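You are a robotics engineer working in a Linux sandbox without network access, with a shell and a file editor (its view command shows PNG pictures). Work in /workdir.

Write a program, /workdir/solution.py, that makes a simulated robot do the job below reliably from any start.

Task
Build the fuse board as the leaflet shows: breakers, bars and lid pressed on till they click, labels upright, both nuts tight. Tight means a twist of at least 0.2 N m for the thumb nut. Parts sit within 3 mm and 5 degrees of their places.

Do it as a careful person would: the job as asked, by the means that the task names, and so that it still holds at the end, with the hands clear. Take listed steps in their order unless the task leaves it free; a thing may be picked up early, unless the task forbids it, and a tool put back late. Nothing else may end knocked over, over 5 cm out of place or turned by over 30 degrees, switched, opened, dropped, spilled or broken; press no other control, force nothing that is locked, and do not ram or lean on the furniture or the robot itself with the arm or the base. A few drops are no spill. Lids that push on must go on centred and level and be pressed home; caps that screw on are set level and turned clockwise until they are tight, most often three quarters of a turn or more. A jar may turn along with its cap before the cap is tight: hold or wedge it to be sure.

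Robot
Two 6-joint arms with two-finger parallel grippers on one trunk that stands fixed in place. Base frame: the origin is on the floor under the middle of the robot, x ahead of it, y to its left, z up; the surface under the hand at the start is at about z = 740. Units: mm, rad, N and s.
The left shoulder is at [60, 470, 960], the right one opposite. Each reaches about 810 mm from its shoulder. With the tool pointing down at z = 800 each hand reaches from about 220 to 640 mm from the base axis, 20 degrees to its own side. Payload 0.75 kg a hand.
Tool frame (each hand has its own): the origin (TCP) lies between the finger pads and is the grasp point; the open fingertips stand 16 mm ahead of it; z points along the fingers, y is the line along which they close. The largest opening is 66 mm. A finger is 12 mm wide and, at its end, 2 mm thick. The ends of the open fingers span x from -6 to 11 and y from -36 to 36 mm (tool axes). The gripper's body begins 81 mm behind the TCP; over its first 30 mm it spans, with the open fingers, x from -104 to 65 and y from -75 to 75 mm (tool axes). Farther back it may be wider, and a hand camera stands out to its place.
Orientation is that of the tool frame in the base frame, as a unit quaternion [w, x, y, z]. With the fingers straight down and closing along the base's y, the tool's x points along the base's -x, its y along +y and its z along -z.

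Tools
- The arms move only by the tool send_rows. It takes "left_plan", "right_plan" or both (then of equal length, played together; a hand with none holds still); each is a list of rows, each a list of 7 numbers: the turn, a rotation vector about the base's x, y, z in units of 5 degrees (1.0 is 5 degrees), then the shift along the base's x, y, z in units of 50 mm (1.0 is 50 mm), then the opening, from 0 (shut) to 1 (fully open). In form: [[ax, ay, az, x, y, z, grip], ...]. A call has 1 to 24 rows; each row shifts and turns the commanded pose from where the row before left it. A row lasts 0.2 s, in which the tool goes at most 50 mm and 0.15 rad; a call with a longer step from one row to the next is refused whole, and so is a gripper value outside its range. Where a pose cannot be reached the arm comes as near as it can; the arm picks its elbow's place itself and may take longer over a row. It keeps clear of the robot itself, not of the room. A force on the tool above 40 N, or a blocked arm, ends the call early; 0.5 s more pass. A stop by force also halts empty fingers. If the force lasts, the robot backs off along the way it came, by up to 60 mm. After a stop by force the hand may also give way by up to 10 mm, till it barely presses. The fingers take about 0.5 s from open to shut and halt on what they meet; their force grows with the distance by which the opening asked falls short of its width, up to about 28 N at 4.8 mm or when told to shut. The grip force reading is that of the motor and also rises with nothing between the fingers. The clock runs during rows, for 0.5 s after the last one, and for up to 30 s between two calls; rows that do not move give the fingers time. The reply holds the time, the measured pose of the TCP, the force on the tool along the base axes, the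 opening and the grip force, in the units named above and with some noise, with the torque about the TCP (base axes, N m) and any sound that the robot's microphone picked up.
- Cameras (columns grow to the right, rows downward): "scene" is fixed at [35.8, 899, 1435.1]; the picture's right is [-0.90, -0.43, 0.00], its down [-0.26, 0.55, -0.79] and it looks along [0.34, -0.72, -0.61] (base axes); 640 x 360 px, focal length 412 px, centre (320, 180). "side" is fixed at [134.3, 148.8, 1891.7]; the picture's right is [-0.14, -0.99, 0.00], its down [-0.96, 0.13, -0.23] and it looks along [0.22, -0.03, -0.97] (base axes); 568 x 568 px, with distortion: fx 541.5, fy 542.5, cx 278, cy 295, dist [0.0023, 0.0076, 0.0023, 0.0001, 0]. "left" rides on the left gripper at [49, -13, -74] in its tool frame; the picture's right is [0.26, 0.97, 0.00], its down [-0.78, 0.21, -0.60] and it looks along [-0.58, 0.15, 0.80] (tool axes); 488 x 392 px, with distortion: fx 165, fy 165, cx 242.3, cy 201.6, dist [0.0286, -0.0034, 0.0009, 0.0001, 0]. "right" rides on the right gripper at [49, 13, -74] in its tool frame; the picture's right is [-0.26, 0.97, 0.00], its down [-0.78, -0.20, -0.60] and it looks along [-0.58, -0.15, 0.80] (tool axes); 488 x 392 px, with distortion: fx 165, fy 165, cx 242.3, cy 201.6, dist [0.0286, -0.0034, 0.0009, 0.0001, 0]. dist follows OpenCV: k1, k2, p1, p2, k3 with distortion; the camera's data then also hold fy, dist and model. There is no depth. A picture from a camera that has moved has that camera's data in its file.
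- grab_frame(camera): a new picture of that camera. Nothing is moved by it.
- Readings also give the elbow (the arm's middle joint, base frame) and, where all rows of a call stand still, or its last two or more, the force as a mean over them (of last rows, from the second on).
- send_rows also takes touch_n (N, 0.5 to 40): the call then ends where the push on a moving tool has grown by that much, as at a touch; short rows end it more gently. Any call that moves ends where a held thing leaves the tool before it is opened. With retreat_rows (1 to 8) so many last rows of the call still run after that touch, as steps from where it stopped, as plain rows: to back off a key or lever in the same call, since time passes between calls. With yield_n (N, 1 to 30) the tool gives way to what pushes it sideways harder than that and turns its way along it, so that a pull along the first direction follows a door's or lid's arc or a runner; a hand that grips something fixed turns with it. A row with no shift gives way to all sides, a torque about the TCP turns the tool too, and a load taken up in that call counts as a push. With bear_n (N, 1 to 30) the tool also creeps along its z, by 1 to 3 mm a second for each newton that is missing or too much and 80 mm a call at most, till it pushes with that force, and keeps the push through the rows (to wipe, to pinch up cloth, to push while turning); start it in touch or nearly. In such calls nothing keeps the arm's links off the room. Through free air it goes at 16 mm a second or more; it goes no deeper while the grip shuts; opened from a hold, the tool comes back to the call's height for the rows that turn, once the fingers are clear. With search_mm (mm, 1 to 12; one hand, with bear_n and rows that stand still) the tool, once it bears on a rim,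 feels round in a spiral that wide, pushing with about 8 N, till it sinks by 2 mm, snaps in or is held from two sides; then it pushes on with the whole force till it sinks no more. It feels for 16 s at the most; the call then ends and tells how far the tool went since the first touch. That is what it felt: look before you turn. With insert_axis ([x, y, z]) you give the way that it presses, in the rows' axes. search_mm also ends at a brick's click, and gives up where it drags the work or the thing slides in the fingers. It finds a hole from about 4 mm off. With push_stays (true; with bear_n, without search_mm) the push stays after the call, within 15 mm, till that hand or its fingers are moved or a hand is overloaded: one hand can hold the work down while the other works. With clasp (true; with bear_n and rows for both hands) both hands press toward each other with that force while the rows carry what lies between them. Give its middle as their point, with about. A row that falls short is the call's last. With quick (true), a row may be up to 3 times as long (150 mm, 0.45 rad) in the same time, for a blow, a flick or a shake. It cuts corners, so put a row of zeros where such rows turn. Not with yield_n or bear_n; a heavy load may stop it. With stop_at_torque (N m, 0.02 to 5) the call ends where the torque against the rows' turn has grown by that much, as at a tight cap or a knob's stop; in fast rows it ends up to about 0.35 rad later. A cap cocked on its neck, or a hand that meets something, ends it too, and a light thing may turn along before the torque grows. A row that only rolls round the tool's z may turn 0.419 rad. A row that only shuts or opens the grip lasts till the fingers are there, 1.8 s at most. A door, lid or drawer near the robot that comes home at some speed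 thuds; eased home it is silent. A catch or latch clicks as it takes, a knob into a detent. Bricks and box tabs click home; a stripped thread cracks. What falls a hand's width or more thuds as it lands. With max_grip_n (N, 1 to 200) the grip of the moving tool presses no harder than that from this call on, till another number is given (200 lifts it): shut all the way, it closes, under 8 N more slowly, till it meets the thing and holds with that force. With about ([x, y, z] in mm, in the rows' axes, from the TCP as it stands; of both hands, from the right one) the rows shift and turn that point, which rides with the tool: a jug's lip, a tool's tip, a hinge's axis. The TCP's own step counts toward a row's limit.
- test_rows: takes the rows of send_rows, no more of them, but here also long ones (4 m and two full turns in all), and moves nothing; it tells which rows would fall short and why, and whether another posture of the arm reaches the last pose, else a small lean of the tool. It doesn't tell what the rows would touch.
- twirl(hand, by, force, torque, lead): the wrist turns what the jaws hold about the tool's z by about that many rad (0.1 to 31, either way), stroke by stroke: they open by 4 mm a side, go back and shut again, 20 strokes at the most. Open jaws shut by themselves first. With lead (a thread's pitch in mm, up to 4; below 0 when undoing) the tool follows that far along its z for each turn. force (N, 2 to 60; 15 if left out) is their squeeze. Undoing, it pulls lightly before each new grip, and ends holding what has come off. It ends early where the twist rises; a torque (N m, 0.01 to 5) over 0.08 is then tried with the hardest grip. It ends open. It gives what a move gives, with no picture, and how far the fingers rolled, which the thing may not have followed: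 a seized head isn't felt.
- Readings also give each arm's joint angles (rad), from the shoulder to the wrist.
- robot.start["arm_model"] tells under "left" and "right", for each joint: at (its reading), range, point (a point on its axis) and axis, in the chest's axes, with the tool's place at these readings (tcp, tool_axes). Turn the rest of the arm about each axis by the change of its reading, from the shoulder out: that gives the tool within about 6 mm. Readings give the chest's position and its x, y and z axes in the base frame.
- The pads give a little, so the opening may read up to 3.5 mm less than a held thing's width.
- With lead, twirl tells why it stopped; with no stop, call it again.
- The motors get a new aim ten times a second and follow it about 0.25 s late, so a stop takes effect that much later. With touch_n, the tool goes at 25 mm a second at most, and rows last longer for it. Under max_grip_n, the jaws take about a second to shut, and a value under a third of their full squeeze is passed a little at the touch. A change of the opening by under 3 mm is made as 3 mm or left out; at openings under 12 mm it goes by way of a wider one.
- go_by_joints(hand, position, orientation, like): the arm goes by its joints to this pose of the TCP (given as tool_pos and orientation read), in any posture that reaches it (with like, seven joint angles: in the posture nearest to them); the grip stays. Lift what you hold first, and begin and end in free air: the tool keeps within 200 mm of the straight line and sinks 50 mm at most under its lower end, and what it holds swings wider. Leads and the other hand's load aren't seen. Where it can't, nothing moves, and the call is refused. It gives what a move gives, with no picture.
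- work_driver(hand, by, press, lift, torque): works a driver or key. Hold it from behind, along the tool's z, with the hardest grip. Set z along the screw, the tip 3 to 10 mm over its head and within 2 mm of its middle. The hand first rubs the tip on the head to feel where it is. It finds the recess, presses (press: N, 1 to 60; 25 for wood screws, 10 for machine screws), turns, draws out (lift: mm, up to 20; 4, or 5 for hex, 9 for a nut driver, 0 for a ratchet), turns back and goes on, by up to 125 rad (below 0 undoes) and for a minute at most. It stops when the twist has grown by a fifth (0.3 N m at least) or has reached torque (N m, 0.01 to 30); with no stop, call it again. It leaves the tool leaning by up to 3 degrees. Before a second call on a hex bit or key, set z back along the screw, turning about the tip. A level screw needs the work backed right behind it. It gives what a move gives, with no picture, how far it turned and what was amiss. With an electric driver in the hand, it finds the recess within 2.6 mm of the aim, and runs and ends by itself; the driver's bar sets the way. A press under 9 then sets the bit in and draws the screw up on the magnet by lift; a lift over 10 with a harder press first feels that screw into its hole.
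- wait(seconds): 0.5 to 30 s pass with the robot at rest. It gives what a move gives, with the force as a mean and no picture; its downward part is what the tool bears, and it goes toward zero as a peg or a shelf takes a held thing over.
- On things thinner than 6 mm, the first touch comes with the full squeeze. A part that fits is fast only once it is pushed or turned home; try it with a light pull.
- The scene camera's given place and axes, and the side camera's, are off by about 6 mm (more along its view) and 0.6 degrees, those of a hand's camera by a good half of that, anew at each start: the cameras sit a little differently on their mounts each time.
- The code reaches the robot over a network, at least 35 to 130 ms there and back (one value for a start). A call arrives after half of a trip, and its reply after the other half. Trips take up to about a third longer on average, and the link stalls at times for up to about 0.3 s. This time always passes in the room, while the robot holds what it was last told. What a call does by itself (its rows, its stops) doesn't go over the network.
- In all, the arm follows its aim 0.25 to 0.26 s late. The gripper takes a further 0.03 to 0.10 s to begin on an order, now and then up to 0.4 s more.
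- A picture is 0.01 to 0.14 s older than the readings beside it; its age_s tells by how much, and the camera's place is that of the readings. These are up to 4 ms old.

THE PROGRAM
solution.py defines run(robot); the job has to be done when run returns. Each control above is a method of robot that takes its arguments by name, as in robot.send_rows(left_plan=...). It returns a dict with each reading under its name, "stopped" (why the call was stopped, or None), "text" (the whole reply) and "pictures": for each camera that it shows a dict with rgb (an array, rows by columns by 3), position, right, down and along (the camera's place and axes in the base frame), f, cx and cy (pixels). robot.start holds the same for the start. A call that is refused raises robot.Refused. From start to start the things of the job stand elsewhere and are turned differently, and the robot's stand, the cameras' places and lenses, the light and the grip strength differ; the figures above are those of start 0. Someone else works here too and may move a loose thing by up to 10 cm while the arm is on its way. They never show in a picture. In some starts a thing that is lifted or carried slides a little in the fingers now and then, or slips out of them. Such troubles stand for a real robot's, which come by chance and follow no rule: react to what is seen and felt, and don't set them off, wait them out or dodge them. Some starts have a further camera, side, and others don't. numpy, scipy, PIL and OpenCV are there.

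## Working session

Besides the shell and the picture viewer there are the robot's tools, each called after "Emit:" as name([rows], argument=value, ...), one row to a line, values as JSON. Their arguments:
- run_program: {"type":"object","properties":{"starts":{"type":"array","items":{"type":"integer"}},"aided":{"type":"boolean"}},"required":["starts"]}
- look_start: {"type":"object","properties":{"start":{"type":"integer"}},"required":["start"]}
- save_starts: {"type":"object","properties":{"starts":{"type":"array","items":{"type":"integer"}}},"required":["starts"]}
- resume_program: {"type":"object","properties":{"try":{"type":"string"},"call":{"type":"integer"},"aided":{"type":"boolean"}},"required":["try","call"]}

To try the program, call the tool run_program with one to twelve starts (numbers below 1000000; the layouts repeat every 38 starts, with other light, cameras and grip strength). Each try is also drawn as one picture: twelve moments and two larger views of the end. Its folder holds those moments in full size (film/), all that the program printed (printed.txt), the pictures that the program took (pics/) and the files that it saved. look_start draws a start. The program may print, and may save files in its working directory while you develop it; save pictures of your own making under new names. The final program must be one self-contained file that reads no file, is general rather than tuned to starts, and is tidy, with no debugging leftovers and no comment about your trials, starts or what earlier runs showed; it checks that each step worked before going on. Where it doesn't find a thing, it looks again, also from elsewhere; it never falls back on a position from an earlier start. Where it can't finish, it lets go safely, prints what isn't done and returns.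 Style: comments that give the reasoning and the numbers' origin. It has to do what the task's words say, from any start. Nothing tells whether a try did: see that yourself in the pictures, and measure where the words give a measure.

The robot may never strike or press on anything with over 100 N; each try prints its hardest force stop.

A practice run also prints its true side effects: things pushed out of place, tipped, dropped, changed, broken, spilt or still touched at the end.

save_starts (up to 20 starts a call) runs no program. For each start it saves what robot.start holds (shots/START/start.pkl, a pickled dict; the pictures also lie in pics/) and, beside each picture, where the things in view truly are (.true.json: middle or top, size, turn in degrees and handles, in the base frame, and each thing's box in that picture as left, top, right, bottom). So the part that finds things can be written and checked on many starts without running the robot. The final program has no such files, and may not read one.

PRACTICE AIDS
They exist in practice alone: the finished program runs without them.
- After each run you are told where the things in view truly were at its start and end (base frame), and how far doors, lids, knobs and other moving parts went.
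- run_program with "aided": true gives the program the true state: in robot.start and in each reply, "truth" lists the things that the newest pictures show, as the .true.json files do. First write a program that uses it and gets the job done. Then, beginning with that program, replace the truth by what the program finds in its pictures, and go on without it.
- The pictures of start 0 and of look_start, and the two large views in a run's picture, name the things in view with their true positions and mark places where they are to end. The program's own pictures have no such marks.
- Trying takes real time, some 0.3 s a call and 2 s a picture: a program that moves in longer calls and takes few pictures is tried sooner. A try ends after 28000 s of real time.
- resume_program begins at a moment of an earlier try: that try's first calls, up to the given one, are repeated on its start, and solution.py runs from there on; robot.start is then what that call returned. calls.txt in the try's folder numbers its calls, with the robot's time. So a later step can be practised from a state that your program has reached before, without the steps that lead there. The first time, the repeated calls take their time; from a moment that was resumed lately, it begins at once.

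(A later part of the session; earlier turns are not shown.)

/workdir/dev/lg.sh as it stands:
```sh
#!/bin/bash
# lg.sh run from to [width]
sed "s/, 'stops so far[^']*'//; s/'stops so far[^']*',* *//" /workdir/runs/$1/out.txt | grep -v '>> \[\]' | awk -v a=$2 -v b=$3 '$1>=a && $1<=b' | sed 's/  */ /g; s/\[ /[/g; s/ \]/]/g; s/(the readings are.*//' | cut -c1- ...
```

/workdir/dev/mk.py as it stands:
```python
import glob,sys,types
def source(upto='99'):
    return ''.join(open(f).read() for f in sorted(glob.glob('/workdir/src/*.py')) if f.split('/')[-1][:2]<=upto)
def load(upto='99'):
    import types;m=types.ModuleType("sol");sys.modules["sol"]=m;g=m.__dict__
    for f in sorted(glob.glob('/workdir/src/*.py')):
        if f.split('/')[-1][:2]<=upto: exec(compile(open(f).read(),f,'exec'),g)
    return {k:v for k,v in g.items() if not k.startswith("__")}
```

```bash
cd /workdir && ls runs | tail -12; grep '==' runs/011_start1/out.txt; dev/lg.sh 011_start1 20 135 190
```

```text
009_start0
009_start114
009_start38
009_start76
010_start0
010_start114
010_start38
010_start76
011_start0
011_start1
011_start3
011_start5
  25 == grommet t 54 wall 89 wait 55 pics 10
  44 == grommet t 86 wall 133 wait 98 pics 14
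  63 == grommet t 118 wall 178 wait 142 pics 18
  91 == neutral t 162 wall 244 wait 206 pics 25
 139 == earth t 243 wall 388 wait 340 pics 34
 247 == main t 410 wall 665 wait 609 pics 55
 294 == trip t 496 wall 778 wait 715 pics 63
 328 == orange t 558 wall 865 wait 798 pics 69
 360 == blue t 610 wall 948 wait 876 pics 75
 391 == blue t 662 wall 1028 wait 951 pics 81
 423 == green t 715 wall 1108 wait 1026 pics 87
 458 == green t 785 wall 1206 wait 1119 pics 93
 478 == blank t 816 wall 1257 wait 1169 pics 97
 500 == comb t 854 wall 1318 wait 1228 pics 101
 567 == sleeve t 956 wall 1469 wait 1363 pics 113
 590 == sleeve t 1004 wall 1538 wait 1426 pics 118
 609 == cover t 1046 wall 1597 wait 1483 pics 122
 632 == nut t 1081 wall 1660 wait 1543 pics 127
    t=time.time();r=f(**kw);s.wait_s+=time.time()-t;s.n+=1;s.t=r.get('t',s.t);s.pics+=name=='grab_frame'
 20 seek
 23 look r fixed 0.69 hand [-0.8 -0.3 -0.3] 
 23 take sleeve False [-10. 218.7 8.] 4/17 gain 587/292 [0. 0. 0.][0. 0. 0.]
 23 take sleeve False [18. 215.6 8.] 0/24 gain 569/305 [0. 0. 0.][0. 0. 0.]
 23 take sleeve False [-3.7 217.8 8.] 4/24 gain 680/352 [0. 0. 0.][0. 0. 0.]
 23 take sleeve False [-1.1 218.1 8.] 4/24 gain 671/368 [0. 0. 0.][0. 0. 0.]
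 23 take sleeve False [-1.1 218.6 8.] 1/30 gain 646/385 [0. 0. 0.][0. 0. 0.]
 23 take sleeve False [18.5 216.4 8.] 0/27 gain 554/313 [0. 0. 0.][0. 0. 0.]
 25 look r fixed 0.72 hand [1.3 -1.8 0.1] 
 25 take sleeve True [118.9 -300. 11.9] 67/75 gain 679/386 [0.7 -0.1 -0.1][0.2 -0.2 0.7]
 25 base [-535.5 -94.6 -747.3] grommet [-109, -184, 11] t0 | grommet [-224, 200, 13] t2 | grommet [-161, -61, 12] t0 | neutral [-151, 18, 7] t90 | earth [-224, -106, 8] t89 | main [112, -413
 25 == grommet t 54 wall 89 wait 55 pics 10
 25 pick grommet left cost 9 at [-161.4 -61.4 11.6] tilt 0 w 13 pad [0. 0. 13.5] lean 0 > 0 to [-84.7 70.1 7.1] True
 28 look l fixed 0.68 hand [-2.9 -0.9 0.1] grommet 63/81 moved [0. 0. -0.4][-0.7 -1.3 -0.8] 
 28 take grommet True [-161.4 -61.4 11.2] 64/82 gain 520/283 [-0. -0. -0.][0. 0. 0.]
 29 line err [-1. 1.4 -3.1] 
 30 line err [1. -0.1 3.4] 
 31 line err [1.2 -0.8 0.3] 
 32 holds 11.8 32.6
 35 look l fixed 0.66 hand [0.7 1.3 -0.7] grommet 53/66 moved [0.7 0.5 -0.8][0.9 1.2 -0.] part [0.9 -0.1 46.6][0.9 1.3 0.3]
 36 line err [1.1 -0. 1.2] part [1.1 -0. 32.2][-0. -0.2 -0.4]
 37 look l fixed 0.64 hand [-1. -0.5 0.4] grommet 51/66 moved [-1. -0.5 0.4][-0. 0.2 -0.] part [0.1 -0.6 32.6][-0.1 0. -0.4]
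 38 line err [0.1 0.8 -0.] part [0.1 0.9 27.][0.1 -0.1 0.]
 39 line err [-0.3 0.5 0.7] part [-0.3 0.5 14.6][-0.2 -0.2 -0.1]
 40 line err [-0.3 -0.8 1.2] part [-0.2 -0.8 0.2][-0.1 -0.1 -0.2]
 43 line err [-0.4 0.3 -3.5] 
 43 inserted False
 44 look l fixed 0.64 hand [-0.2 -0.7 0.6] grommet 55/73 moved [-0.6 0.2 -0.2][1.1 0.8 0.] 
 44 lies_in True [-0.8 -0.6 -0.][0.9 0.7 -0.1]
 44 == grommet t 86 wall 133 wait 98 pics 14
 44 pick grommet left cost 10 at [-224.4 199.8 13.3] tilt 2 w 13 pad [0. 0. 13.5] lean 2 > 0 to [-84.9 0.1 7.1] True
 46 look l fixed 0.64 hand [0.4 -0.5 0.5] grommet 67/80 moved [-2.1 -0.3 -2.7][0.7 1.4 -0.8] 
 46 take grommet True [-226.5 199.4 10.4] 60/72 gain 613/282 [-0. -0.1 -0.2][0.1 -0.1 -0.]
 47 line err [-0.2 -0.1 0.4] 
 48 line err [-1.3 1.7 1.4] 
 49 line err [-0.8 -0.3 -0.1] 
 50 holds 11.8 33.0
 54 look l fixed 0.55 hand [-2.5 -0.2 -1.1] grommet 52/66 moved [-2.7 -1.8 -0.5][0.6 0.5 -0.5] part [-3. -3.2 45.4][0.4 0.4 -0.4]
 55 line err [-0.8 0.5 -0.8] part [-0.8 0.5 30.2][0. 0.4 0.1]
 56 look l fixed 0.50 hand [-0.3 0.4 0.6] grommet 50/66 moved [-0.2 0.4 0.8][-0.2 -0.3 0.1] part [-1. 1. 31.][-0.2 0.1 0.2]
 57 line err [-0. -0.4 -0.6] part [-0.1 -0.4 26.4][-0.3 0.1 0.]
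 58 line err [-0.1 0.2 0.7] part [-0. 0.2 14.7][-0. -0.5 0.2]
 59 line err [0.1 0.5 0.5] part [0.1 0.5 -0.5][-0.1 -0. 0.1]
 62 line err [-0.5 0.6 -4.8] 
 62 inserted False
 63 look l fixed 0.56 hand [-0.6 0.2 0.3] grommet 56/75 moved [-1.1 0.3 0.3][-0.4 -0.4 -0.7] 
 63 lies_in True [-1. 0.8 -0.2][-0.5 -0.5 -0.6]
 63 == grommet t 118 wall 178 wait 142 pics 18
 63 pick grommet right cost 12 at [-108.8 -184. 11.5] tilt 1 w 13 pad [0. 0. 13.5] lean 22 > 23 to [-85.1 -69.9 7.2] True
 66 look r fixed 0.65 hand [0. -0.6 0.5] grommet 0/65 moved [-0. 0. 0.][-0. -0. 0.] 
 66 take grommet False [-158.1 -180. 6.3] 11/49 gain 488/309 [0. 0. 0.][0. 0. 0.]
 66 take grommet True [-153.9 -179.7 11.2] 47/49 gain 589/273 [-1.6 -1.3 -0.][0. -0. 5.8]
 66 !! grommet: the grommet is not where it was
 66 recover
 66 pick grommet left cost 12 at [-153.9 -179.7 11.2] tilt 0 w 13 pad [0. 0. 13.5] lean 22 > 22 to [-85.1 -69.9 7.1] True
 69 look l fixed 0.67 hand [-3. 0.8 -0.1] grommet 23/55 moved [-4. 1.6 -2.7][-1.6 -3.1 2.7] 
 69 take grommet True [-170.1 -178.2 11.2] 54/67 gain 561/277 [-0.6 -1.2 -0.][0.1 -0.1 5.2]
 69 !! grommet: the grommet is not where it was
 69 recover
 69 pick grommet left cost 12 at [-170.1 -178.2 11.2] tilt 0 w 13 pad [0. 0. 13.5] lean 22 > 22 to [-85.1 -69.9 7.1] True
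 71 look l fixed 0.66 hand [-0.7 -0.4 0.6] grommet 50/68 moved [0.1 0.1 0.1][0.6 -1.1 -0.4] 
 71 take grommet True [-170. -178. 11.3] 51/68 gain 406/249 [-0. 0. 0.][0. -0. -0.]
 72 line err [0.9 1.1 -0.7] 
 73 line err [-0.9 -1.2 0.2] 
 74 holds 11.8 33.2
 76 look l fixed 0.67 hand [-1.3 -0.4 -0.1] grommet 39/45 moved [-1.5 -1.4 -0.6][0.6 0.1 -0.5] part [-2.2 -1.4 45.5][0.5 -0.2 -0.3]
 77 line err [1.2 1.1 -0.5] part [1.1 1.1 30.5][0.2 0.3 0.]
 78 look l fixed 0.65 hand [-0.9 0.4 -0.3] grommet 37/44 moved [-1. 0.5 -0.3][0.2 -0.2 0.2] part [0.1 1.6 30.2][0.4 0.2 0.2]
 79 line err [0.1 0.8 -1.4] part [0. 0.8 25.6][0. 0.2 0.1]
 80 line err [0.6 -1.4 5.2] part [0.7 -1.4 19.2][-0.4 -0.5 -0.1]
 81 line err [1.8 -3.1 19.9] part [1.9 -3.4 19.][-1.1 -0.6 -0.2]
 82 press 5 F [1.8, -1.8, 10.0] z 47.3 part [1.8 -3.1 19.1][-0.9 -0.2 0.3]
 83 line err [-1.2 3.4 -9.6] part [-1.3 3.6 21.3][0.8 0.3 -0.1]
 84 look l fixed 0.57 hand [-0.8 -0.2 1.1] grommet 40/46 moved [-0.7 -0.2 1.1][-0.3 -0.3 -0.2] part [-2. 3.3 22.4][0.6 -0. -0.4]
 85 line err [1. -1.4 2.4] part [1. -1.4 29.4][-0.1 0.1 -0.]
 86 line err [-0.2 0.3 -0.7] part [-0.2 0.2 13.3][-0.2 -0.1 0.2]
 87 line err [0.9 -0.5 0.8] part [0.9 -0.5 -0.2][0.1 0. -0.]
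 90 line err [-1.2 0.9 -8.] 
 90 inserted False
 91 look l fixed 0.64 hand [-1.1 0.1 0.2] grommet 42/57 moved [-1.5 0.1 0.2][1. -1.6 0.4] 
 91 lies_in True [-0.5 -0.2 -0.][1.1 -1.7 0.2]
 91 == neutral t 162 wall 244 wait 206 pics 25
 91 pick neutral left cost 21 at [-150.7 17.2 7.8] tilt 89 w 56 pad [0. 0. 19.] lean 8 > 8 to [-172.5 180.7 6.7] False
 93 look l fixed 0.61 hand [0.1 0.5 0.9] neutral 110/147 moved [0.1 0.2 0.2][-3.1 -0.3 0.2] 
 93 take neutral True [-150.6 17.3 7.9] 109/147 gain 2990/1201 [-0. 0. -0.][0. -0. -0.1]
 94 line err [-0.3 0.7 -1.4] 
 95 line err [0.1 0.8 0.3] 
 96 holds 54.7 33.3
 96 put
 98 look l fixed 0.59 hand [-1.2 0.2 0.3] neutral 95/134 moved [-1.6 -0.4 -0.5][-2.8 -3.1 -1.4] 
 99 line err [-0.3 0.5 4.1] 
 102 line err [0.1 -0.2 0.3] 
 102 pick neutral left cost 13 at [-182.5 167.8 6.7] tilt 90 w 56 pad [-2.5 0. 19.] lean 52 > 37 to [63.9 47.9 7.2] True
 105 look l fixed 0.63 hand [-0. 0.9 0.8] neutral 102/148 moved [-0.5 0. 1.2][-5.8 2.4 0.4] 
 105 take neutral True [-182.9 167.8 7.9] 102/148 gain 2626/1159 [0.1 0. -0.][-0.1 0.1 0.]
 106 line err [-0.8 1.2 -1.] 
 107 line err [1.1 0.7 1.3] 
 108 holds 55.0 32.7
 111 look l fixed 0.54 hand [-1.2 -1. -2.1] neutral 76/132 moved [-0.4 -1.1 -2.6][-0.6 5.6 -0.7] part [-1.2 -1.1 27.5][-0.4 6.1 -0.9]
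 112 line err [0.4 -0.3 -3.3] part [0.3 -0.3 13.4][-0.1 0.5 -0.1]
 113 look l fixed 0.47 hand [0.1 0.2 1.5] neutral 58/91 moved [0.1 0.2 1.3][0.2 -1.2 0.4] part [0.4 -0.1 14.7][0.1 -0.6 0.4]
 114 line err [0.2 -0.4 -1.8] part [0.2 -0.5 11.][-0. -0. -0.1]
 115 line err [2.8 0.3 3.2] part [2.8 0.3 3.1][-0.5 -0.4 0.3]
 116 press 12 F [5.1, -2.5, 6.6] z 31.6 part [2.3 1.7 0.1][-0.5 -0. 0.5]
 117 press 20 F [0.5, 1.9, 16.4] z 30.7 part [1.8 1. -0.7][-0.3 -0.1 0.2]
 118 press 27 F [2.4, -0.7, 22.1] z 29.9 part [1.7 1.6 -1.5][-0. -0.2 0.1]
 119 press 34 F [7.7, -6.7, 26.7] z 30.0 part [1.9 1. -1.5][-0.3 -0.3 0.1]
 120 line err [0.2 1.4 -9.8] part [0.1 1.4 6.9][-0.1 0.4 0.1]
 121 look l fixed 0.46 hand [1.3 -0.9 -5.5] neutral 60/96 moved [0.6 -0.9 -5.7][0.2 -0.8 -0.9] part [0.7 0.5 1.1][0.1 -0.4 -0.8]
 122 line err [-2.5 -1. -4.9] part [-2.7 -1. 7.8][0.6 0.7 -0.5]
 123 line err [0.7 -0.5 1.3] part [0.7 -0.5 1.][-0.1 0. -0.3]
 124 press 12 F [0.1, 1.9, 6.6] z 28.6 part [0.4 -0.2 -3.3][-0. 0.2 -0.2]
 125 press 20 F [5.8, -4.2, 13.2] z 24.3 part [0.8 0.7 -7.5][0.1 -0.2 -0.2]
 126 press 27 F [4.5, -3.8, 20.2] z 24.0 part [1.1 0.8 -7.8][0.2 -0.3 -0.2]
 127 press 34 F [8.9, -9.5, 26.9] z 24.1 part [1.4 0.3 -7.7][-0. -0.4 -0.2]
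 130 line err [-1.2 0.9 -5.7] 
 130 inserted False
 131 look l fixed 0.55 hand [-2.3 0.6 6.7] neutral 14/112 moved [-1.7 -0.5 1.8][0.2 -0.9 1.3] 
 131 take neutral False [63.5 47.1 15.8] 11/166 gain 787/927 [0. 0. 0.][0. 0. 0.]
 131 take neutral True [64.3 47.8 20.7] 74/112 gain 1777/1109 [0.4 -0.1 -0.1][-0.1 0. -0.]
 131 lies_in True [0.4 -0.1 -0.2][-0.1 0. -0.]
 131 thumb
 133 look l fixed 0.55 hand [-0.8 -0.6 1.2] neutral 29/69 moved [0.3 -0.1 0.1][-0.1 -0.2 -2.1] 
 134 line err [1.7 -1.2 3.5] 
 135 press 12 F [9.8, -4.1, 13.5] z 53.6 
```

```bash
cd /workdir && cat dev/ex0.py /tmp/a3.py /tmp/c1.py /tmp/b2.py; cat py
```

```text
import pickle,sys,numpy as np,glob
sys.path[:0]=['/workdir/dev']
import mk,vw;globals().update(mk.load())
np.set_printoptions(precision=1,suppress=True,linewidth=200)
S=Scene()
def moves(runs):
    out=[]
    for r in runs:
        L=pickle.load(open(f'{r}/log.pkl','rb'));prev={}
        for i,(n,f,kw,rep,x) in enumerate(L):
            if 'aims' not in x or rep['stopped']: continue
            t=S.hands[x['arm']].tool;nm=x['arm']
            q=t.solve(read_pose(rep,nm));nxt=L[i+1] if i+1<len(L) else None
            out.append(dict(run=r.split('/')[-1],n=n,arm=nm,q=q,qj=x['q'],q0=x['q0'],a0=x['a0'],aims=x['aims'],way=x['way'],bias=x['bias'],held=x['held'],by=x.get('by'),wanted=x.get('wanted'),step=x['step'],
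                 F=np.array(rep[nm+'_contact_force']),M=np.array(rep[nm+'_wrist_torque']),t=rep['t'],pic=nxt and nxt[1]=='grab_frame' and nxt[2]['camera']==nm and camera_pose(nxt[4]['pic']),T=read_pose(rep,nm)))
    return out
class R: start={'left_joint angles':np.zeros(7),'right_joint angles':np.zeros(7),'left_opening':0,'right_opening':0,'text':''}
def free_moves(pat='/workdir/runs/011*[15]'):
    M=moves(sorted(glob.glob(pat)));A={n:Arm(R,S,n) for n in S.hands}
    for m in M:
        t=S.hands[m['arm']].tool;T,axes,points=t.chain(m['q']);m['sag']=A[m['arm']].sag(m['q'])
        m['tau']=-np.array([a@(np.cross(T[:3,3]-p,m['F'])/1000+m['M']) for a,p in zip(axes,points)]);m['kind']=None
        if m['by'] and m['step']:
            m['err']=gap(t.chain(m['wanted'])[0],T)[:3];m['dz']=t.chain(m['wanted'])[0][2,3]-t.chain(m['q0'])[0][2,3]
            m['kind']='travel' if m['by']=='travel' else None if m['by']!='line' else 'up' if m['dz']>2 else 'pickdown' if m['held'] is None else 'insert1' if m['pic'] is not False and m['pic'] is not None else 'insert2' if -8<m['dz'] else None
    return M
from ex0 import *
import re
M=moves(sorted(glob.glob('/workdir/runs/011*[15]')))
A={n:Arm(R,S,n) for n in S.hands}
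def cart(m,dq):
    t=S.hands[m['arm']].tool;return gap(t.chain(m['q'])[0],t.chain(m['q']+dq)[0])[:3]
def down(m):
    t=S.hands[m['arm']].tool;return t.chain(m['wanted'])[0][2,3]-t.chain(m['q0'])[0][2,3]
F=[]
for k,m in enumerate(M):
    if m['by'] and m['step']:
        m['err']=-cart(m,m['wanted']-m['q']);m['dz']=down(m)
        nx=M[k+1] if k+1<len(M) else None
        m['rows']=len(m['aims'])
        F.append(m)
# contact-free: travel, upward lines, and lines that are followed by a picture or by pick's second line
txt={r:open(f'/workdir/runs/{r}/out.txt').read() for r in {m['run'] for m in M}}
def kind(m):
    if m['by']=='travel': return 'travel'
    if m['by']!='line': return None
    if m['dz']>2: return 'up'
    if m['held'] is None: return 'pickdown'
    if m['pic'] is not False and m['pic'] is not None: return 'insert1'
    if -8<m['dz']: return 'insert2'
for m in F: m['kind']=kind(m)
for k in('travel','up','pickdown','insert1','insert2'):
    for arm in('left','right'):
        e=np.array([m['err'] for m in F if m['kind']==k and m['arm']==arm])
        print(k,arm,len(e),'median',np.median(e,0),'mad',1.48*np.median(abs(e-np.median(e,0)),0))
G=[m for m in F if m['kind']]
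def feats(m):
    t=S.hands[m['arm']].tool;T,axes,points=t.chain(m['q'])
    lever=lambda j,p:np.cross(p-points[j],-Z)@axes[j]/100
    return T,lever,points
from scipy.optimize import least_squares
for j in range(6):
    rows=[];y=[];keys=sorted({(m['run'],m['arm']) for m in G})
    use=[m for m in G if abs(m['way'][j])>.99 and abs(m['q'][j]-m['q0'][j])>.004]
    for m in use:
        T,lever,p=feats(m);w=m['way'][j];last=np.diff(np.vstack([m['a0'],m['aims']])[:,j]);last=last[-3:-1].mean() if len(last)>2 else last[0]
        base=[lever(j,p[2]),lever(j,p[3]),lever(j,T[:3,3])] if j==1 else [lever(j,p[3]),lever(j,T[:3,3])] if j==2 else [lever(j,T[:3,3])] if j in(3,4) else []
        rows.append([w,w*min(abs(last)/.03,1),*base,*[w*abs(b) for b in base[-1:]],*[(m['run'],m['arm'])==k for k in keys]]);y.append(1e3*(m['aims'][-1]-m['q'])[j])
    Xm,y=np.array(rows,float),np.array(y);r=least_squares(lambda c:Xm@c-y,np.zeros(Xm.shape[1]),loss='soft_l1',f_scale=2)
    res=y-Xm@r.x
    print(j,len(y),r.x,'mad %.1f'%(1.48*np.median(abs(res))),'ac',np.round([np.corrcoef(res[k:].clip(-10,10),res[:-k].clip(-10,10))[0,1] for k in(1,2,4,8,16)],2).tolist())
import sys;sys.path[:0]=['/workdir/dev']
from h import *
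for r,n in(('5','435'),):
    J=pickle.load(open(f'/workdir/runs/011_start{r}/st/{n}.pkl','rb'));S=J.scene
    comb=[p for p in S.parts if p.kind=='comb'][0];print(comb.T)
    for p in S.parts:
        if p.seat is not None: print(p.kind,d6(off(p,p.seat.T)))
    P=Planner(S,comb);print('can pick',P.can_pick())
    g,w,c=grasps_of('comb',(0,));seat=Frame(dict(SEATS)['comb'],S.housing)
    T=shifted(seat.T,Z*5)[None]
    cs=P.costs(T,g,w,42);print(len(g),np.isfinite(cs).sum((1,2)))
    lw=P.room.leeway(T[0]@g,w+PLAY);print('leeway',[(place(g[i],PADS).round(),lean(T[0]@g[i]),lw[i]) for i in np.flatnonzero(lw)])
    for p in S.parts:
        if p.seat is not None: p.local=p.seat.local
    P=Planner(S,comb);cs=P.costs(T,g,w,42);print(len(g),np.isfinite(cs).sum((1,2)))
    lw=P.room.leeway(T[0]@g,w+PLAY);print('leeway',[(place(g[i],PADS).round(),lean(T[0]@g[i]),lw[i]) for i in np.flatnonzero(lw)])
from ex0 import *
np.set_printoptions(precision=2)
r=sys.argv[1];L=pickle.load(open(f'/workdir/runs/{r}/log.pkl','rb'))
for n,f,kw,rep,x in L:
    if str(n) in sys.argv[2].split(',') and 'aims' in x:
        a=x['arm'];print(n,a,rep['stopped'] and rep['stopped'][:30],'pos',rep[a+'_tool_pos'],'F',rep[a+'_contact_force'],'q0',x['q0'],'q',x['q'],'elbow',rep[a+'_elbow'],'other',rep[('left' if a=='right' else 'right')+'_tool_pos'])
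        t=S.hands[a].tool;A=x['aims'][:10];print(np.c_[A,t.chain(A)[0][:,:3,3].round(),t.chain(A)[0][:,:3,2],t.chain(A)[0][:,:3,0]])
#!/bin/bash
PYTHONPATH=$PYTHONPATH:/workdir/dev:/workdir OMP_NUM_THREADS=1 exec timeout ${T:-560} python "$@"
```

```bash
cd /workdir && dev/lg.sh 011_start1 135 139 190; echo ...; dev/lg.sh 011_start1 247 360 150
```

```text
 135 press 12 F [9.8, -4.1, 13.5] z 53.6 
 136 >> ['heard: snap']
 136 press 20 F [20.0, -10.3, 16.6] z 52.5 
 138 line err [-0.2 0.1 -7.3] 
 139 look l fixed 0.54 hand [-1. -0.4 0.2] neutral 42/80 moved [0.5 0.6 5.2][-2.2 -2.1 0.6] 
 139 take neutral True [65.9 49.7 33.2] 66/94 gain 22/350 [0.8 1.4 7.1][-0.5 -1.5 1.3]
 139 lies_in False [2.1 1.7 12.3][-2.8 -3.9 -0.2]
 139 == earth t 243 wall 388 wait 340 pics 34
 139 pick earth left cost 22 at [-225.3 -105.7 7.6] tilt 89 w 56 pad [0. 0. 19.] lean 9 > 8 to [-175.7 -71. 6.7] False
...
 247 look l fixed 0.66 hand [0. 0.3 -0.1] earth 89/132 moved [-0.8 -0.4 1.4][-0.1 0.7 -0.3] 
 247 lies_in True [-0.5 -0.1 4.4][0.1 0.6 -0.3]
 247 == main t 410 wall 665 wait 609 pics 55
 247 pick main right cost 34 at [112.3 -412.5 14.6] tilt 77 w 47 pad [-33. -6. 23.6] lean 13 > 0 to [-161.1 -100.7 17.2] False
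 251 look r fixed 0.60 hand [-2.6 -2.8 -2.4] main 153/188 moved [0. -0.5 -0.1][-0.4 0.3 0.1] 
 251 take main True [112.3 -413. 14.4] 154/189 gain 8102/2607 [-0. -0. 0.][-0. 0. 0.]
 252 line err [-0.7 0.9 -1.7] 
 253 line err [-1.4 -0.4 -2.3] 
 254 line err [0.3 1. -2.] 
 255 holds 47.4 32.8
 255 put
 257 look r fixed 0.66 hand [0.8 -1.9 0.4] main 128/135 moved [2.5 -2.2 0.5][0. -0.9 -1.3] 
 258 line err [0.1 -0.5 1.4] 
 261 line err [0.5 -0.1 -4.1] 
 261 pick main left cost 21 at [-167.4 -63.3 17.3] tilt 90 w 44 pad [0. 0. 58.5] lean 22 > 68 to [-145.7 98.3 0.] False
 264 look l fixed 0.61 hand [-1. -0.8 0.6] main 307/349 moved [-1.2 -1.4 0.6][0. 0.2 0.2] 
 264 take main True [-168.5 -64.7 17.8] 307/349 gain 7531/2861 [-0. -0. -0.][-0. 0. 0.]
 265 line err [0.2 0.4 -0.] 
 266 line err [-1.4 1.8 0.] 
 267 line err [-0.4 -1. 0.5] 
 268 holds 44.5 32.5
 268 put
 271 look l fixed 0.55 hand [0.4 -0.3 0.7] main 227/277 moved [0.9 -0.3 0.5][-0.5 -0.1 -0.] 
 272 line err [-0. -0.2 1.7] 
 275 line err [0.5 0. 0.8] 
 275 pick main left cost 9 at [-145.7 98. 37.9] tilt 0 w 44 pad [0. 0. 58.5] lean 15 > 15 to [-0.2 72.2 6.] True
 278 look l fixed 0.79 hand [-1. 0.4 0.2] main 287/324 moved [-0.7 0.6 1.2][-0.4 0.2 -0.1] 
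 278 take main True [-146.4 98.6 39.] 315/354 gain 3940/1672 [-0. -0. -0.][-0.1 0.1 0.]
 279 line err [1.7 -0.3 0.2] 
 280 line err [1. -0.2 1.2] 
 281 holds 44.5 32.9
 283 look l fixed 0.63 hand [-0.9 0.2 0.7] main 223/307 moved [-0.9 0.9 -0.4][-0.2 -0.1 -0.1] part [1.3 -3.5 80.2][-0. 0.1 -0.2]
 284 line err [2. 0.9 -2.2] part [4. -2.2 39.1][-0. 0.2 0.4]
 285 look l fixed 0.65 hand [-0.6 -0.2 0.9] main 210/298 moved [-0.5 -0.1 1.1][0.1 -0.1 0.1] part [3.5 -2.3 40.2][0.1 0. 0.5]
 286 line err [0.2 -0.3 -1.3] part [2.1 -3.3 36.][0. 0. -0.2]
 287 line err [-0.8 0.5 -0.2] part [1.2 -2.4 24.1][0.1 -0.1 -0.2]
 288 line err [1.4 0.2 6.9] part [1.4 0. 5.9][-0.3 -0. 0.4]
 289 press 12 F [15.2, -6.8, 12.8] z 76.3 part [0.4 0.4 2.9][-0.3 0.1 0.3]
 290 >> ['heard: snap']
 290 press 20 F [13.0, -6.3, 17.8] z 72.8 part [-0.2 0.9 -0.7][-0.2 0.1 0.1]
 293 line err [-0.4 0.3 -4.9] 
 293 inserted True
 294 look l fixed 0.58 hand [-0.8 0.1 0.4] main 218/271 moved [-0.4 0.1 0.5][0. -0.9 0.2] 
 294 lies_in True [-0.2 0.8 0.9][-0.3 -1. 0.2]
 294 == trip t 496 wall 778 wait 715 pics 63
 294 pick trip right cost 21 at [-223.2 -316.2 17.9] tilt 90 w 44 pad [0. -6. 58.5] lean 30 > 60 to [-154. -72.1 0.] False
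 298 look r fixed 0.54 hand [1. -1.1 -0.2] trip 258/332 moved [-0.2 0.8 -0.1][0.3 -0.5 0.] 
 298 take trip True [-223.5 -315.4 17.8] 259/332 gain 5008/2877 [-0. 0. -0.][-0. 0. 0.]
 299 line err [1.1 0.4 1.1] 
 300 line err [-0.1 1.2 1.3] 
 301 holds 44.5 33.2
 301 put
 305 look r fixed 0.71 hand [-0.9 -1.1 -0.] trip 273/315 moved [-0.9 -0.5 0.5][-0.6 0.2 -0.3] 
 306 line err [2. -1. 2.2] 
 309 line err [-1. -0.5 -1.3] 
 309 pick trip left cost 9 at [-151.6 -73.2 37.9] tilt 0 w 44 pad [0. 0. 58.5] lean 15 > 15 to [-0.3 36.2 6.] True
 312 look l fixed 0.75 hand [-0.8 -0.2 0.9] trip 278/327 moved [-0.5 -1.3 1.6][-0.4 -0.5 0.4] 
 312 take trip True [-152.1 -74.5 39.5] 278/327 gain 3748/1618 [-0. -0. 0.][-0. -0. -0.]
 313 line err [-1. 0.8 -1.2] 
 314 line err [-0.5 -0.9 1.3] 
 315 holds 44.5 33.3
 317 look l fixed 0.71 hand [-0.8 0. 0.1] trip 228/298 moved [-0.9 0.5 -0.9][-0.1 0.2 0.1] part [0.8 -2.9 79.8][-0. 0.7 0.1]
 318 line err [0.5 -1.5 -0.6] part [2.5 -4.6 40.7][-0.1 0.1 -0.2]
 319 look l fixed 0.67 hand [-0.5 0.5 0.6] trip 231/293 moved [-0.6 0.6 0.6][0.1 0. 0.1] part [1.9 -4. 41.3][-0. 0.1 -0.1]
 320 line err [0.2 -1.2 -0.] part [2.2 -4.3 37.3][-0.1 -0. -0.3]
 321 line err [-0.6 1.5 -2.2] part [1.3 -1.4 22.1][0.1 0.1 0.1]
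 322 line err [0.6 -1.5 6.1] part [0.8 -1.7 5.1][-0.3 -0.3 0.4]
 323 press 12 F [-2.1, 0.9, 7.0] z 77.7 part [0.4 -1.1 4.1][-0.4 -0.2 0.4]
 324 >> ['heard: snap']
 324 press 20 F [3.2, -1.3, 11.1] z 73.9 part [0.2 0.2 0.4][-0.2 -0.1 0.]
 327 line err [-0.4 0. -5.4] 
 327 inserted True
 328 look l fixed 0.66 hand [-1. 0.1 0.1] trip 245/300 moved [-0.4 -0.3 0.7][-0.7 -0.6 -0.1] 
 328 lies_in True [-0.1 0. 1.][-0.8 -0.7 -0.1]
 328 == orange t 558 wall 865 wait 798 pics 69
 328 pick orange right cost 19 at [47.4 -264.7 38.3] tilt 0 w 44 pad [0. 0. 58.5] lean 23 > 22 to [-166.9 -86.4 0.] False
 331 look r fixed 0.66 hand [-0.9 -0.4 -0.6] orange 198/234 moved [0.2 0.3 0.3][0.4 -0.6 -0.4] 
 331 take orange True [47.6 -264.4 38.6] 197/233 gain 1638/760 [0. 0. -0.][0. -0. -0.]
 332 line err [-1. 1.3 -4.3] 
 333 line err [0.5 -0.2 -0.8] 
 334 holds 44.2 33.4
 334 put
 336 look r fixed 0.72 hand [-0.4 -0.9 0.1] orange 135/161 moved [-0.4 -0.6 -0.5][-0.1 0. 0.5] 
 337 line err [0.7 0.3 2.8] 
 340 line err [0.9 -0.2 -4.2] 
 340 pick orange left cost 10 at [-166.3 -86.4 37.9] tilt 0 w 44 pad [0. -3. 58.5] lean 15 > 15 to [-0.4 9.1 5.9] True
 343 look l fixed 0.73 hand [-1.6 0.3 0.2] orange 233/255 moved [0.1 -1.5 0.8][-0.2 -0.3 -0.] 
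 343 take orange True [-166.2 -87.9 38.7] 232/254 gain 2488/1024 [-0. -0. 0.][-0. 0. 0.]
 344 line err [-1.6 -0.6 -1.6] 
 345 line err [0.7 0.7 1.6] 
 346 holds 44.2 32.4
 348 look l fixed 0.73 hand [-0.7 0.6 0.4] orange 153/207 moved [-0.7 0.8 -1.][-0.6 -0.2 0.3] part [0.2 -3.5 82.][-0.5 -0.2 0.2]
 349 line err [0.8 1.7 -2.2] part [2.7 -1.4 39.1][-0. 0.1 0.1]
 350 look l fixed 0.69 hand [-1. 0. 0.7] orange 146/206 moved [-0.9 -0. 0.7][-0.3 -0.1 0.] part [1.8 -1.4 39.8][-0.3 0.1 0.2]
 351 line err [-1. 0.1 -1.7] part [0.9 -2.6 35.6][0.4 0.2 -0.]
 352 line err [-1. 1.1 -2.8] part [0.9 -1.8 21.5][0.2 0.2 0.1]
 353 line err [-0. -1.4 5.9] part [0.1 -1.5 4.9][-0.3 -0.2 0.1]
 354 press 12 F [3.0, -3.0, 9.6] z 78.6 part [1.3 -1.6 5.1][-0.5 -0.3 0.2]
 355 press 20 F [14.3, -8.7, 13.2] z 75.6 part [0.7 1.1 2.1][-0.3 0. 0.1]
 356 >> ['heard: snap']
 356 press 27 F [14.0, -10.1, 22.0] z 73.0 part [0.9 1.6 -0.5][-0.2 0. -0.]
 359 line err [-0.7 -0.7 -4.9] 
 359 inserted True
 360 look l fixed 0.68 hand [-0.7 -0. 0.6] orange 173/220 moved [-0.5 0. 0.][-0.6 -0.3 0.] 
 360 lies_in True [-0.3 0.9 -0.3][-0.7 -0.2 -0.1]
 360 == blue t 610 wall 948 wait 876 pics 75
 360 pick blue right cost 19 at [-62.5 -364.4 37.9] tilt 0 w 44 pad [0. 0. 58.5] lean 15 > 15 to [-172.5 -85.4 0.] False
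```

```bash
cd /workdir && dev/lg.sh 011_start1 567 720 150; ls start0/pics; ls v | head -30
```

```text
 567 line err [0.8 -1.3 -0.5] 
 567 !! SKIPPED comb
 567 recover
 567 == sleeve t 956 wall 1469 wait 1363 pics 113
 567 pick sleeve left cost 9 at [-213.3 -225.7 20.2] tilt 0 w 16 pad [0. 0. 30.] lean 23 > 22 to [-0.7 122.3 22.] True
 570 look l fixed 0.66 hand [-0.4 0.7 -0.2] sleeve 21/43 moved [0. 0.1 0.2][-0.2 -0.2 -1.4] 
 570 take sleeve True [-213. -225.6 20.4] 34/51 gain 194/144 [0.2 0. -0.][0.1 -0.3 0.4]
 571 line err [0.2 -0.8 -2.1] 
 572 line err [-1. 2. -4.7] 
 573 line err [0.9 -0.3 0.2] 
 574 holds 14.7 32.8
 578 look l fixed 0.69 hand [-1.6 -1.5 0.5] sleeve 44/51 moved [-1.9 -2.6 1.2][0.8 0.1 1.3] part [-2.5 -1.8 69.9][1. 0.6 1.4]
 579 line err [0.5 0.3 0.5] part [0.5 0.2 61.5][-0.2 -0. 0.1]
 580 look l fixed 0.68 hand [-0.7 -0.1 1.] sleeve 44/52 moved [-0.7 -0.1 1.1][0.1 0. 1.] part [-0.2 0.1 62.6][-0.1 -0. 1.1]
 581 line err [0.7 -0.1 0.6] part [0.7 -0.1 57.6][-0.1 0.3 0.3]
 582 line err [0.3 -0.7 -0.3] part [0.3 -0.7 43.7][-0.1 0. -0.4]
 583 line err [0.2 -1. 2.] part [0.2 -1.1 1.][-0.5 0.1 0.]
 586 line err [-0.4 -1.1 -5.3] 
 586 inserted False
 587 look l fixed 0.68 hand [-1.2 1. -1.1] sleeve 34/45 moved [-0.6 0.7 -0.3][0.1 -0.9 -0.4] 
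 590 look l fixed 0.66 hand [-1. -0.2 1.1] sleeve 33/46 moved [-0.2 0.1 -1.7][0.2 0.4 -0.8] 
 590 lies_in True [-0.7 -0.4 -0.][-0.1 -0.4 -1.2]
 590 == sleeve t 1004 wall 1538 wait 1426 pics 118
 590 pick sleeve right cost 10 at [119.6 -299.8 11.] tilt 0 w 16 pad [0. 0. 30.] lean 30 > 30 to [-0.5 -121.7 21.8] True
 593 look r fixed 0.64 hand [-0.2 -0.7 -0.7] sleeve 31/38 moved [-0.8 -0.1 0.4][0. -0.4 0.5] 
 593 take sleeve True [118.8 -300. 11.4] 34/43 gain 250/128 [-0. -0.1 0.][-0.1 -0. 0.5]
 594 line err [0.3 1.3 1.1] 
 595 line err [-1. -0.2 -0.2] 
 596 holds 14.7 33.0
 600 look r fixed 0.74 hand [0.2 -1.5 -0.1] sleeve 39/42 moved [0.8 -1.6 0.7][0.8 0.3 0.2] part [0.4 -1.3 74.2][0.5 0.4 0.5]
 601 line err [-1.2 -0.3 -2.6] part [-1.2 -0.5 58.3][-0.5 0.2 0.1]
 602 look r fixed 0.77 hand [-0.1 -1. 0.1] sleeve 42/44 moved [-0. -0.9 -0.1][0.4 -0.1 0.6] part [-1.2 -1.3 58.3][-0.1 0.1 0.7]
 603 line err [-0.3 0.3 -0.9] part [-0.4 0.3 56.1][-0. 0.2 0.3]
 604 line err [-0.8 1. -0.6] part [-0.8 1. 43.4][0.1 -0. 0.2]
 605 line err [0.8 0.9 2.2] part [0.8 0.9 1.2][0.1 0. -0.]
 608 line err [-0.5 -0.1 -7.9] 
 608 inserted False
 609 look r fixed 0.74 hand [-0.2 -0.7 0.6] sleeve 43/46 moved [0. -1.3 -0.2][1.8 -0. -0.] 
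 609 lies_in True [0.4 0.3 0.8][1.9 -0.1 -0.]
 609 == cover t 1046 wall 1597 wait 1483 pics 122
 609 pick cover left cost 9 at [-0.6 314.7 24.8] tilt 0 w 8 pad [54.8 0. 43.] lean 15 > 15 to [-0.6 0.3 29.8] True
 613 look l fixed 0.54 hand [-1.5 -0.5 -0.7] cover 261/297 moved [-1. 0.3 -1.2][-0.2 0.1 -0.] 
 613 take cover True [-1.6 315. 23.6] 261/298 gain 47470/15557 [-0. 0. -0.][-0. -0. -0.]
 614 line err [1.3 -0.2 -0.2] 
 615 line err [-0.8 0.9 0.3] 
 616 holds 9.6 32.9
 618 look l fixed 0.61 hand [-0.8 0.1 1.4] cover 93/132 moved [-0.6 1. 2.3][0. -0.6 0.2] part [-2.6 1. 42.4][0.3 -0.3 0.]
 619 line err [-0.6 -0.5 -1.5] part [-0.7 -0.3 19.3][0.1 0.3 0.1]
 620 look l fixed 0.60 hand [-1.3 0.2 -0.2] cover 92/126 moved [-1.3 0.4 -0.1][0.2 -0.1 0.1] part [-2.1 0.2 19.2][0.3 0.2 0.2]
 621 line err [-1.4 0.7 -2.9] part [-1.7 0.9 13.6][0.5 0.4 -0.1]
 622 line err [1.1 -1.3 6.7] part [1.3 -1.9 11.2][-0.6 -0.5 -0.3]
 623 press 5 F [-6.0, 5.4, 4.8] z 88.8 part [-0.3 0.7 8.2][-0. 0.2 -0.3]
 624 line err [-0.2 -0.7 -5.3] part [-0.6 -0.6 15.][0.5 0.7 -0.2]
 625 look l fixed 0.59 hand [-0.9 -0.4 0.1] cover 82/120 moved [-0.7 0.1 0.7][-3. -0.6 0.8] part [-1.3 -0.5 15.7][-2.5 0. 0.6]
 626 line err [-0.7 -0.3 -2.5] part [-0.8 -0.1 14.4][-0. 0.1 0.1]
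 627 line err [-0.6 0.1 -1.1] part [-0.5 0. 3.][-0. -0.1 -0.]
 628 line err [-0.3 -0. 1.4] part [-0.3 -0.2 0.4][-0.2 0. -0.]
 631 line err [-2.1 0.8 -3.] 
 631 inserted False
 632 look l fixed 0.67 hand [-0.6 0.8 -0.1] cover 142/178 moved [-0.4 -0.4 0.6][0.2 -0.5 0.1] 
 632 lies_in True [-1.4 -0.1 0.7][0. -0.3 0.]
 632 == nut t 1081 wall 1660 wait 1543 pics 127
 632 pick nut left cost 9 at [-128.4 -127.7 9.3] tilt 1 w 25 pad [0. 0. 10.5] lean 15 > 15 to [-0.7 122.3 69.3] True
 635 look l fixed 0.70 hand [-1.1 -0.4 0.6] nut 104/111 moved [-0.4 -0.1 2.3][-0.6 4.7 -2.] 
 635 take nut True [-128.8 -127.8 11.7] 94/101 gain 707/319 [0. -0. 0.][-0. -0. -1.9]
 636 line err [0.2 -0.5 1.7] 
 637 line err [-0.3 0.2 0.4] 
 638 holds 25.0 33.4
 642 look l fixed 0.66 hand [-1. -0.1 -0.4] nut 43/80 moved [-1.4 -1.8 -2.4][-1.3 -1.9 -0.3] part [-3.2 -0.8 26.3][-1. -1.2 -0.6]
 643 line err [-0.8 2.5 -1.5] part [-0.9 2.6 17.1][0.2 0.3 0.]
 644 look l fixed 0.64 hand [-0.6 -0.8 1.5] nut 38/79 moved [-0.5 -0.8 1.7][-0.6 -0.3 0.7] part [-1.4 1.8 18.8][-0.4 -0. 0.8]
 645 line err [0.3 -0.1 0.] part [0.3 -0.1 14.6][0. -0.1 -0.1]
 646 line err [1. -0.1 6.] part [1. -0.1 7.6][-0.2 0. 0.]
 647 press 5 F [5.6, -1.6, 12.2] z 90.8 part [0.7 -0.5 7.5][-0.5 -0.1 -0.]
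 650 line err [-1. 0.8 -4.7] 
 650 inserted False
 651 look l fixed 0.65 hand [-0.8 0.1 0.6] nut 79/104 moved [-1.2 0. 0.5][2. 0.4 1.] 
 651 lies_in True [-0.5 -0.5 8.][1.5 0.3 1.]
 651 screw
 653 look l fixed 0.69 hand [-1. 0.2 1.1] nut 78/102 moved [-0.1 0.1 -0.4][0.9 -0.3 -1.] 
 654 line err [0.7 -0.5 3.2] 
 658 twist True 235 deg lean 7 err [0.3 0.7 2.4] M [-0.2 -1.3 0.] 25.0
 665 twist True 235 deg lean 7 err [0.2 -0.4 -2.9] M [0.1 -1. -0.2] 25.0
 670 line err [0.2 -0.2 -0.2] 
 670 !! ^^^^^^^^^^^^^^^^^^^^^^^^^^^^^^^^^^^^^^^^^^^^^^^^^^^^^^
 670 !! end t 1163 wall 1804 wait 1684 pics 132
000_left.json
000_left.png
000_right.json
000_right.png
000_scene.json
000_scene.png
000_side.json
000_side.png
a.png
b.png
c0.png
c1.png
c2.png
c3.png
c4.png
f0.png
f1.png
f14.png
f15.png
f16.png
f2.png
f3.png
f37.png
f5.png
f7.png
f8.png
f9.png
s0_left.png
s0_right.png
s0_scene.png
s0_side.png
side_0.png
side_12.png
side_18.png
side_24.png
side_30.png
side_36.png
side_6.png
```

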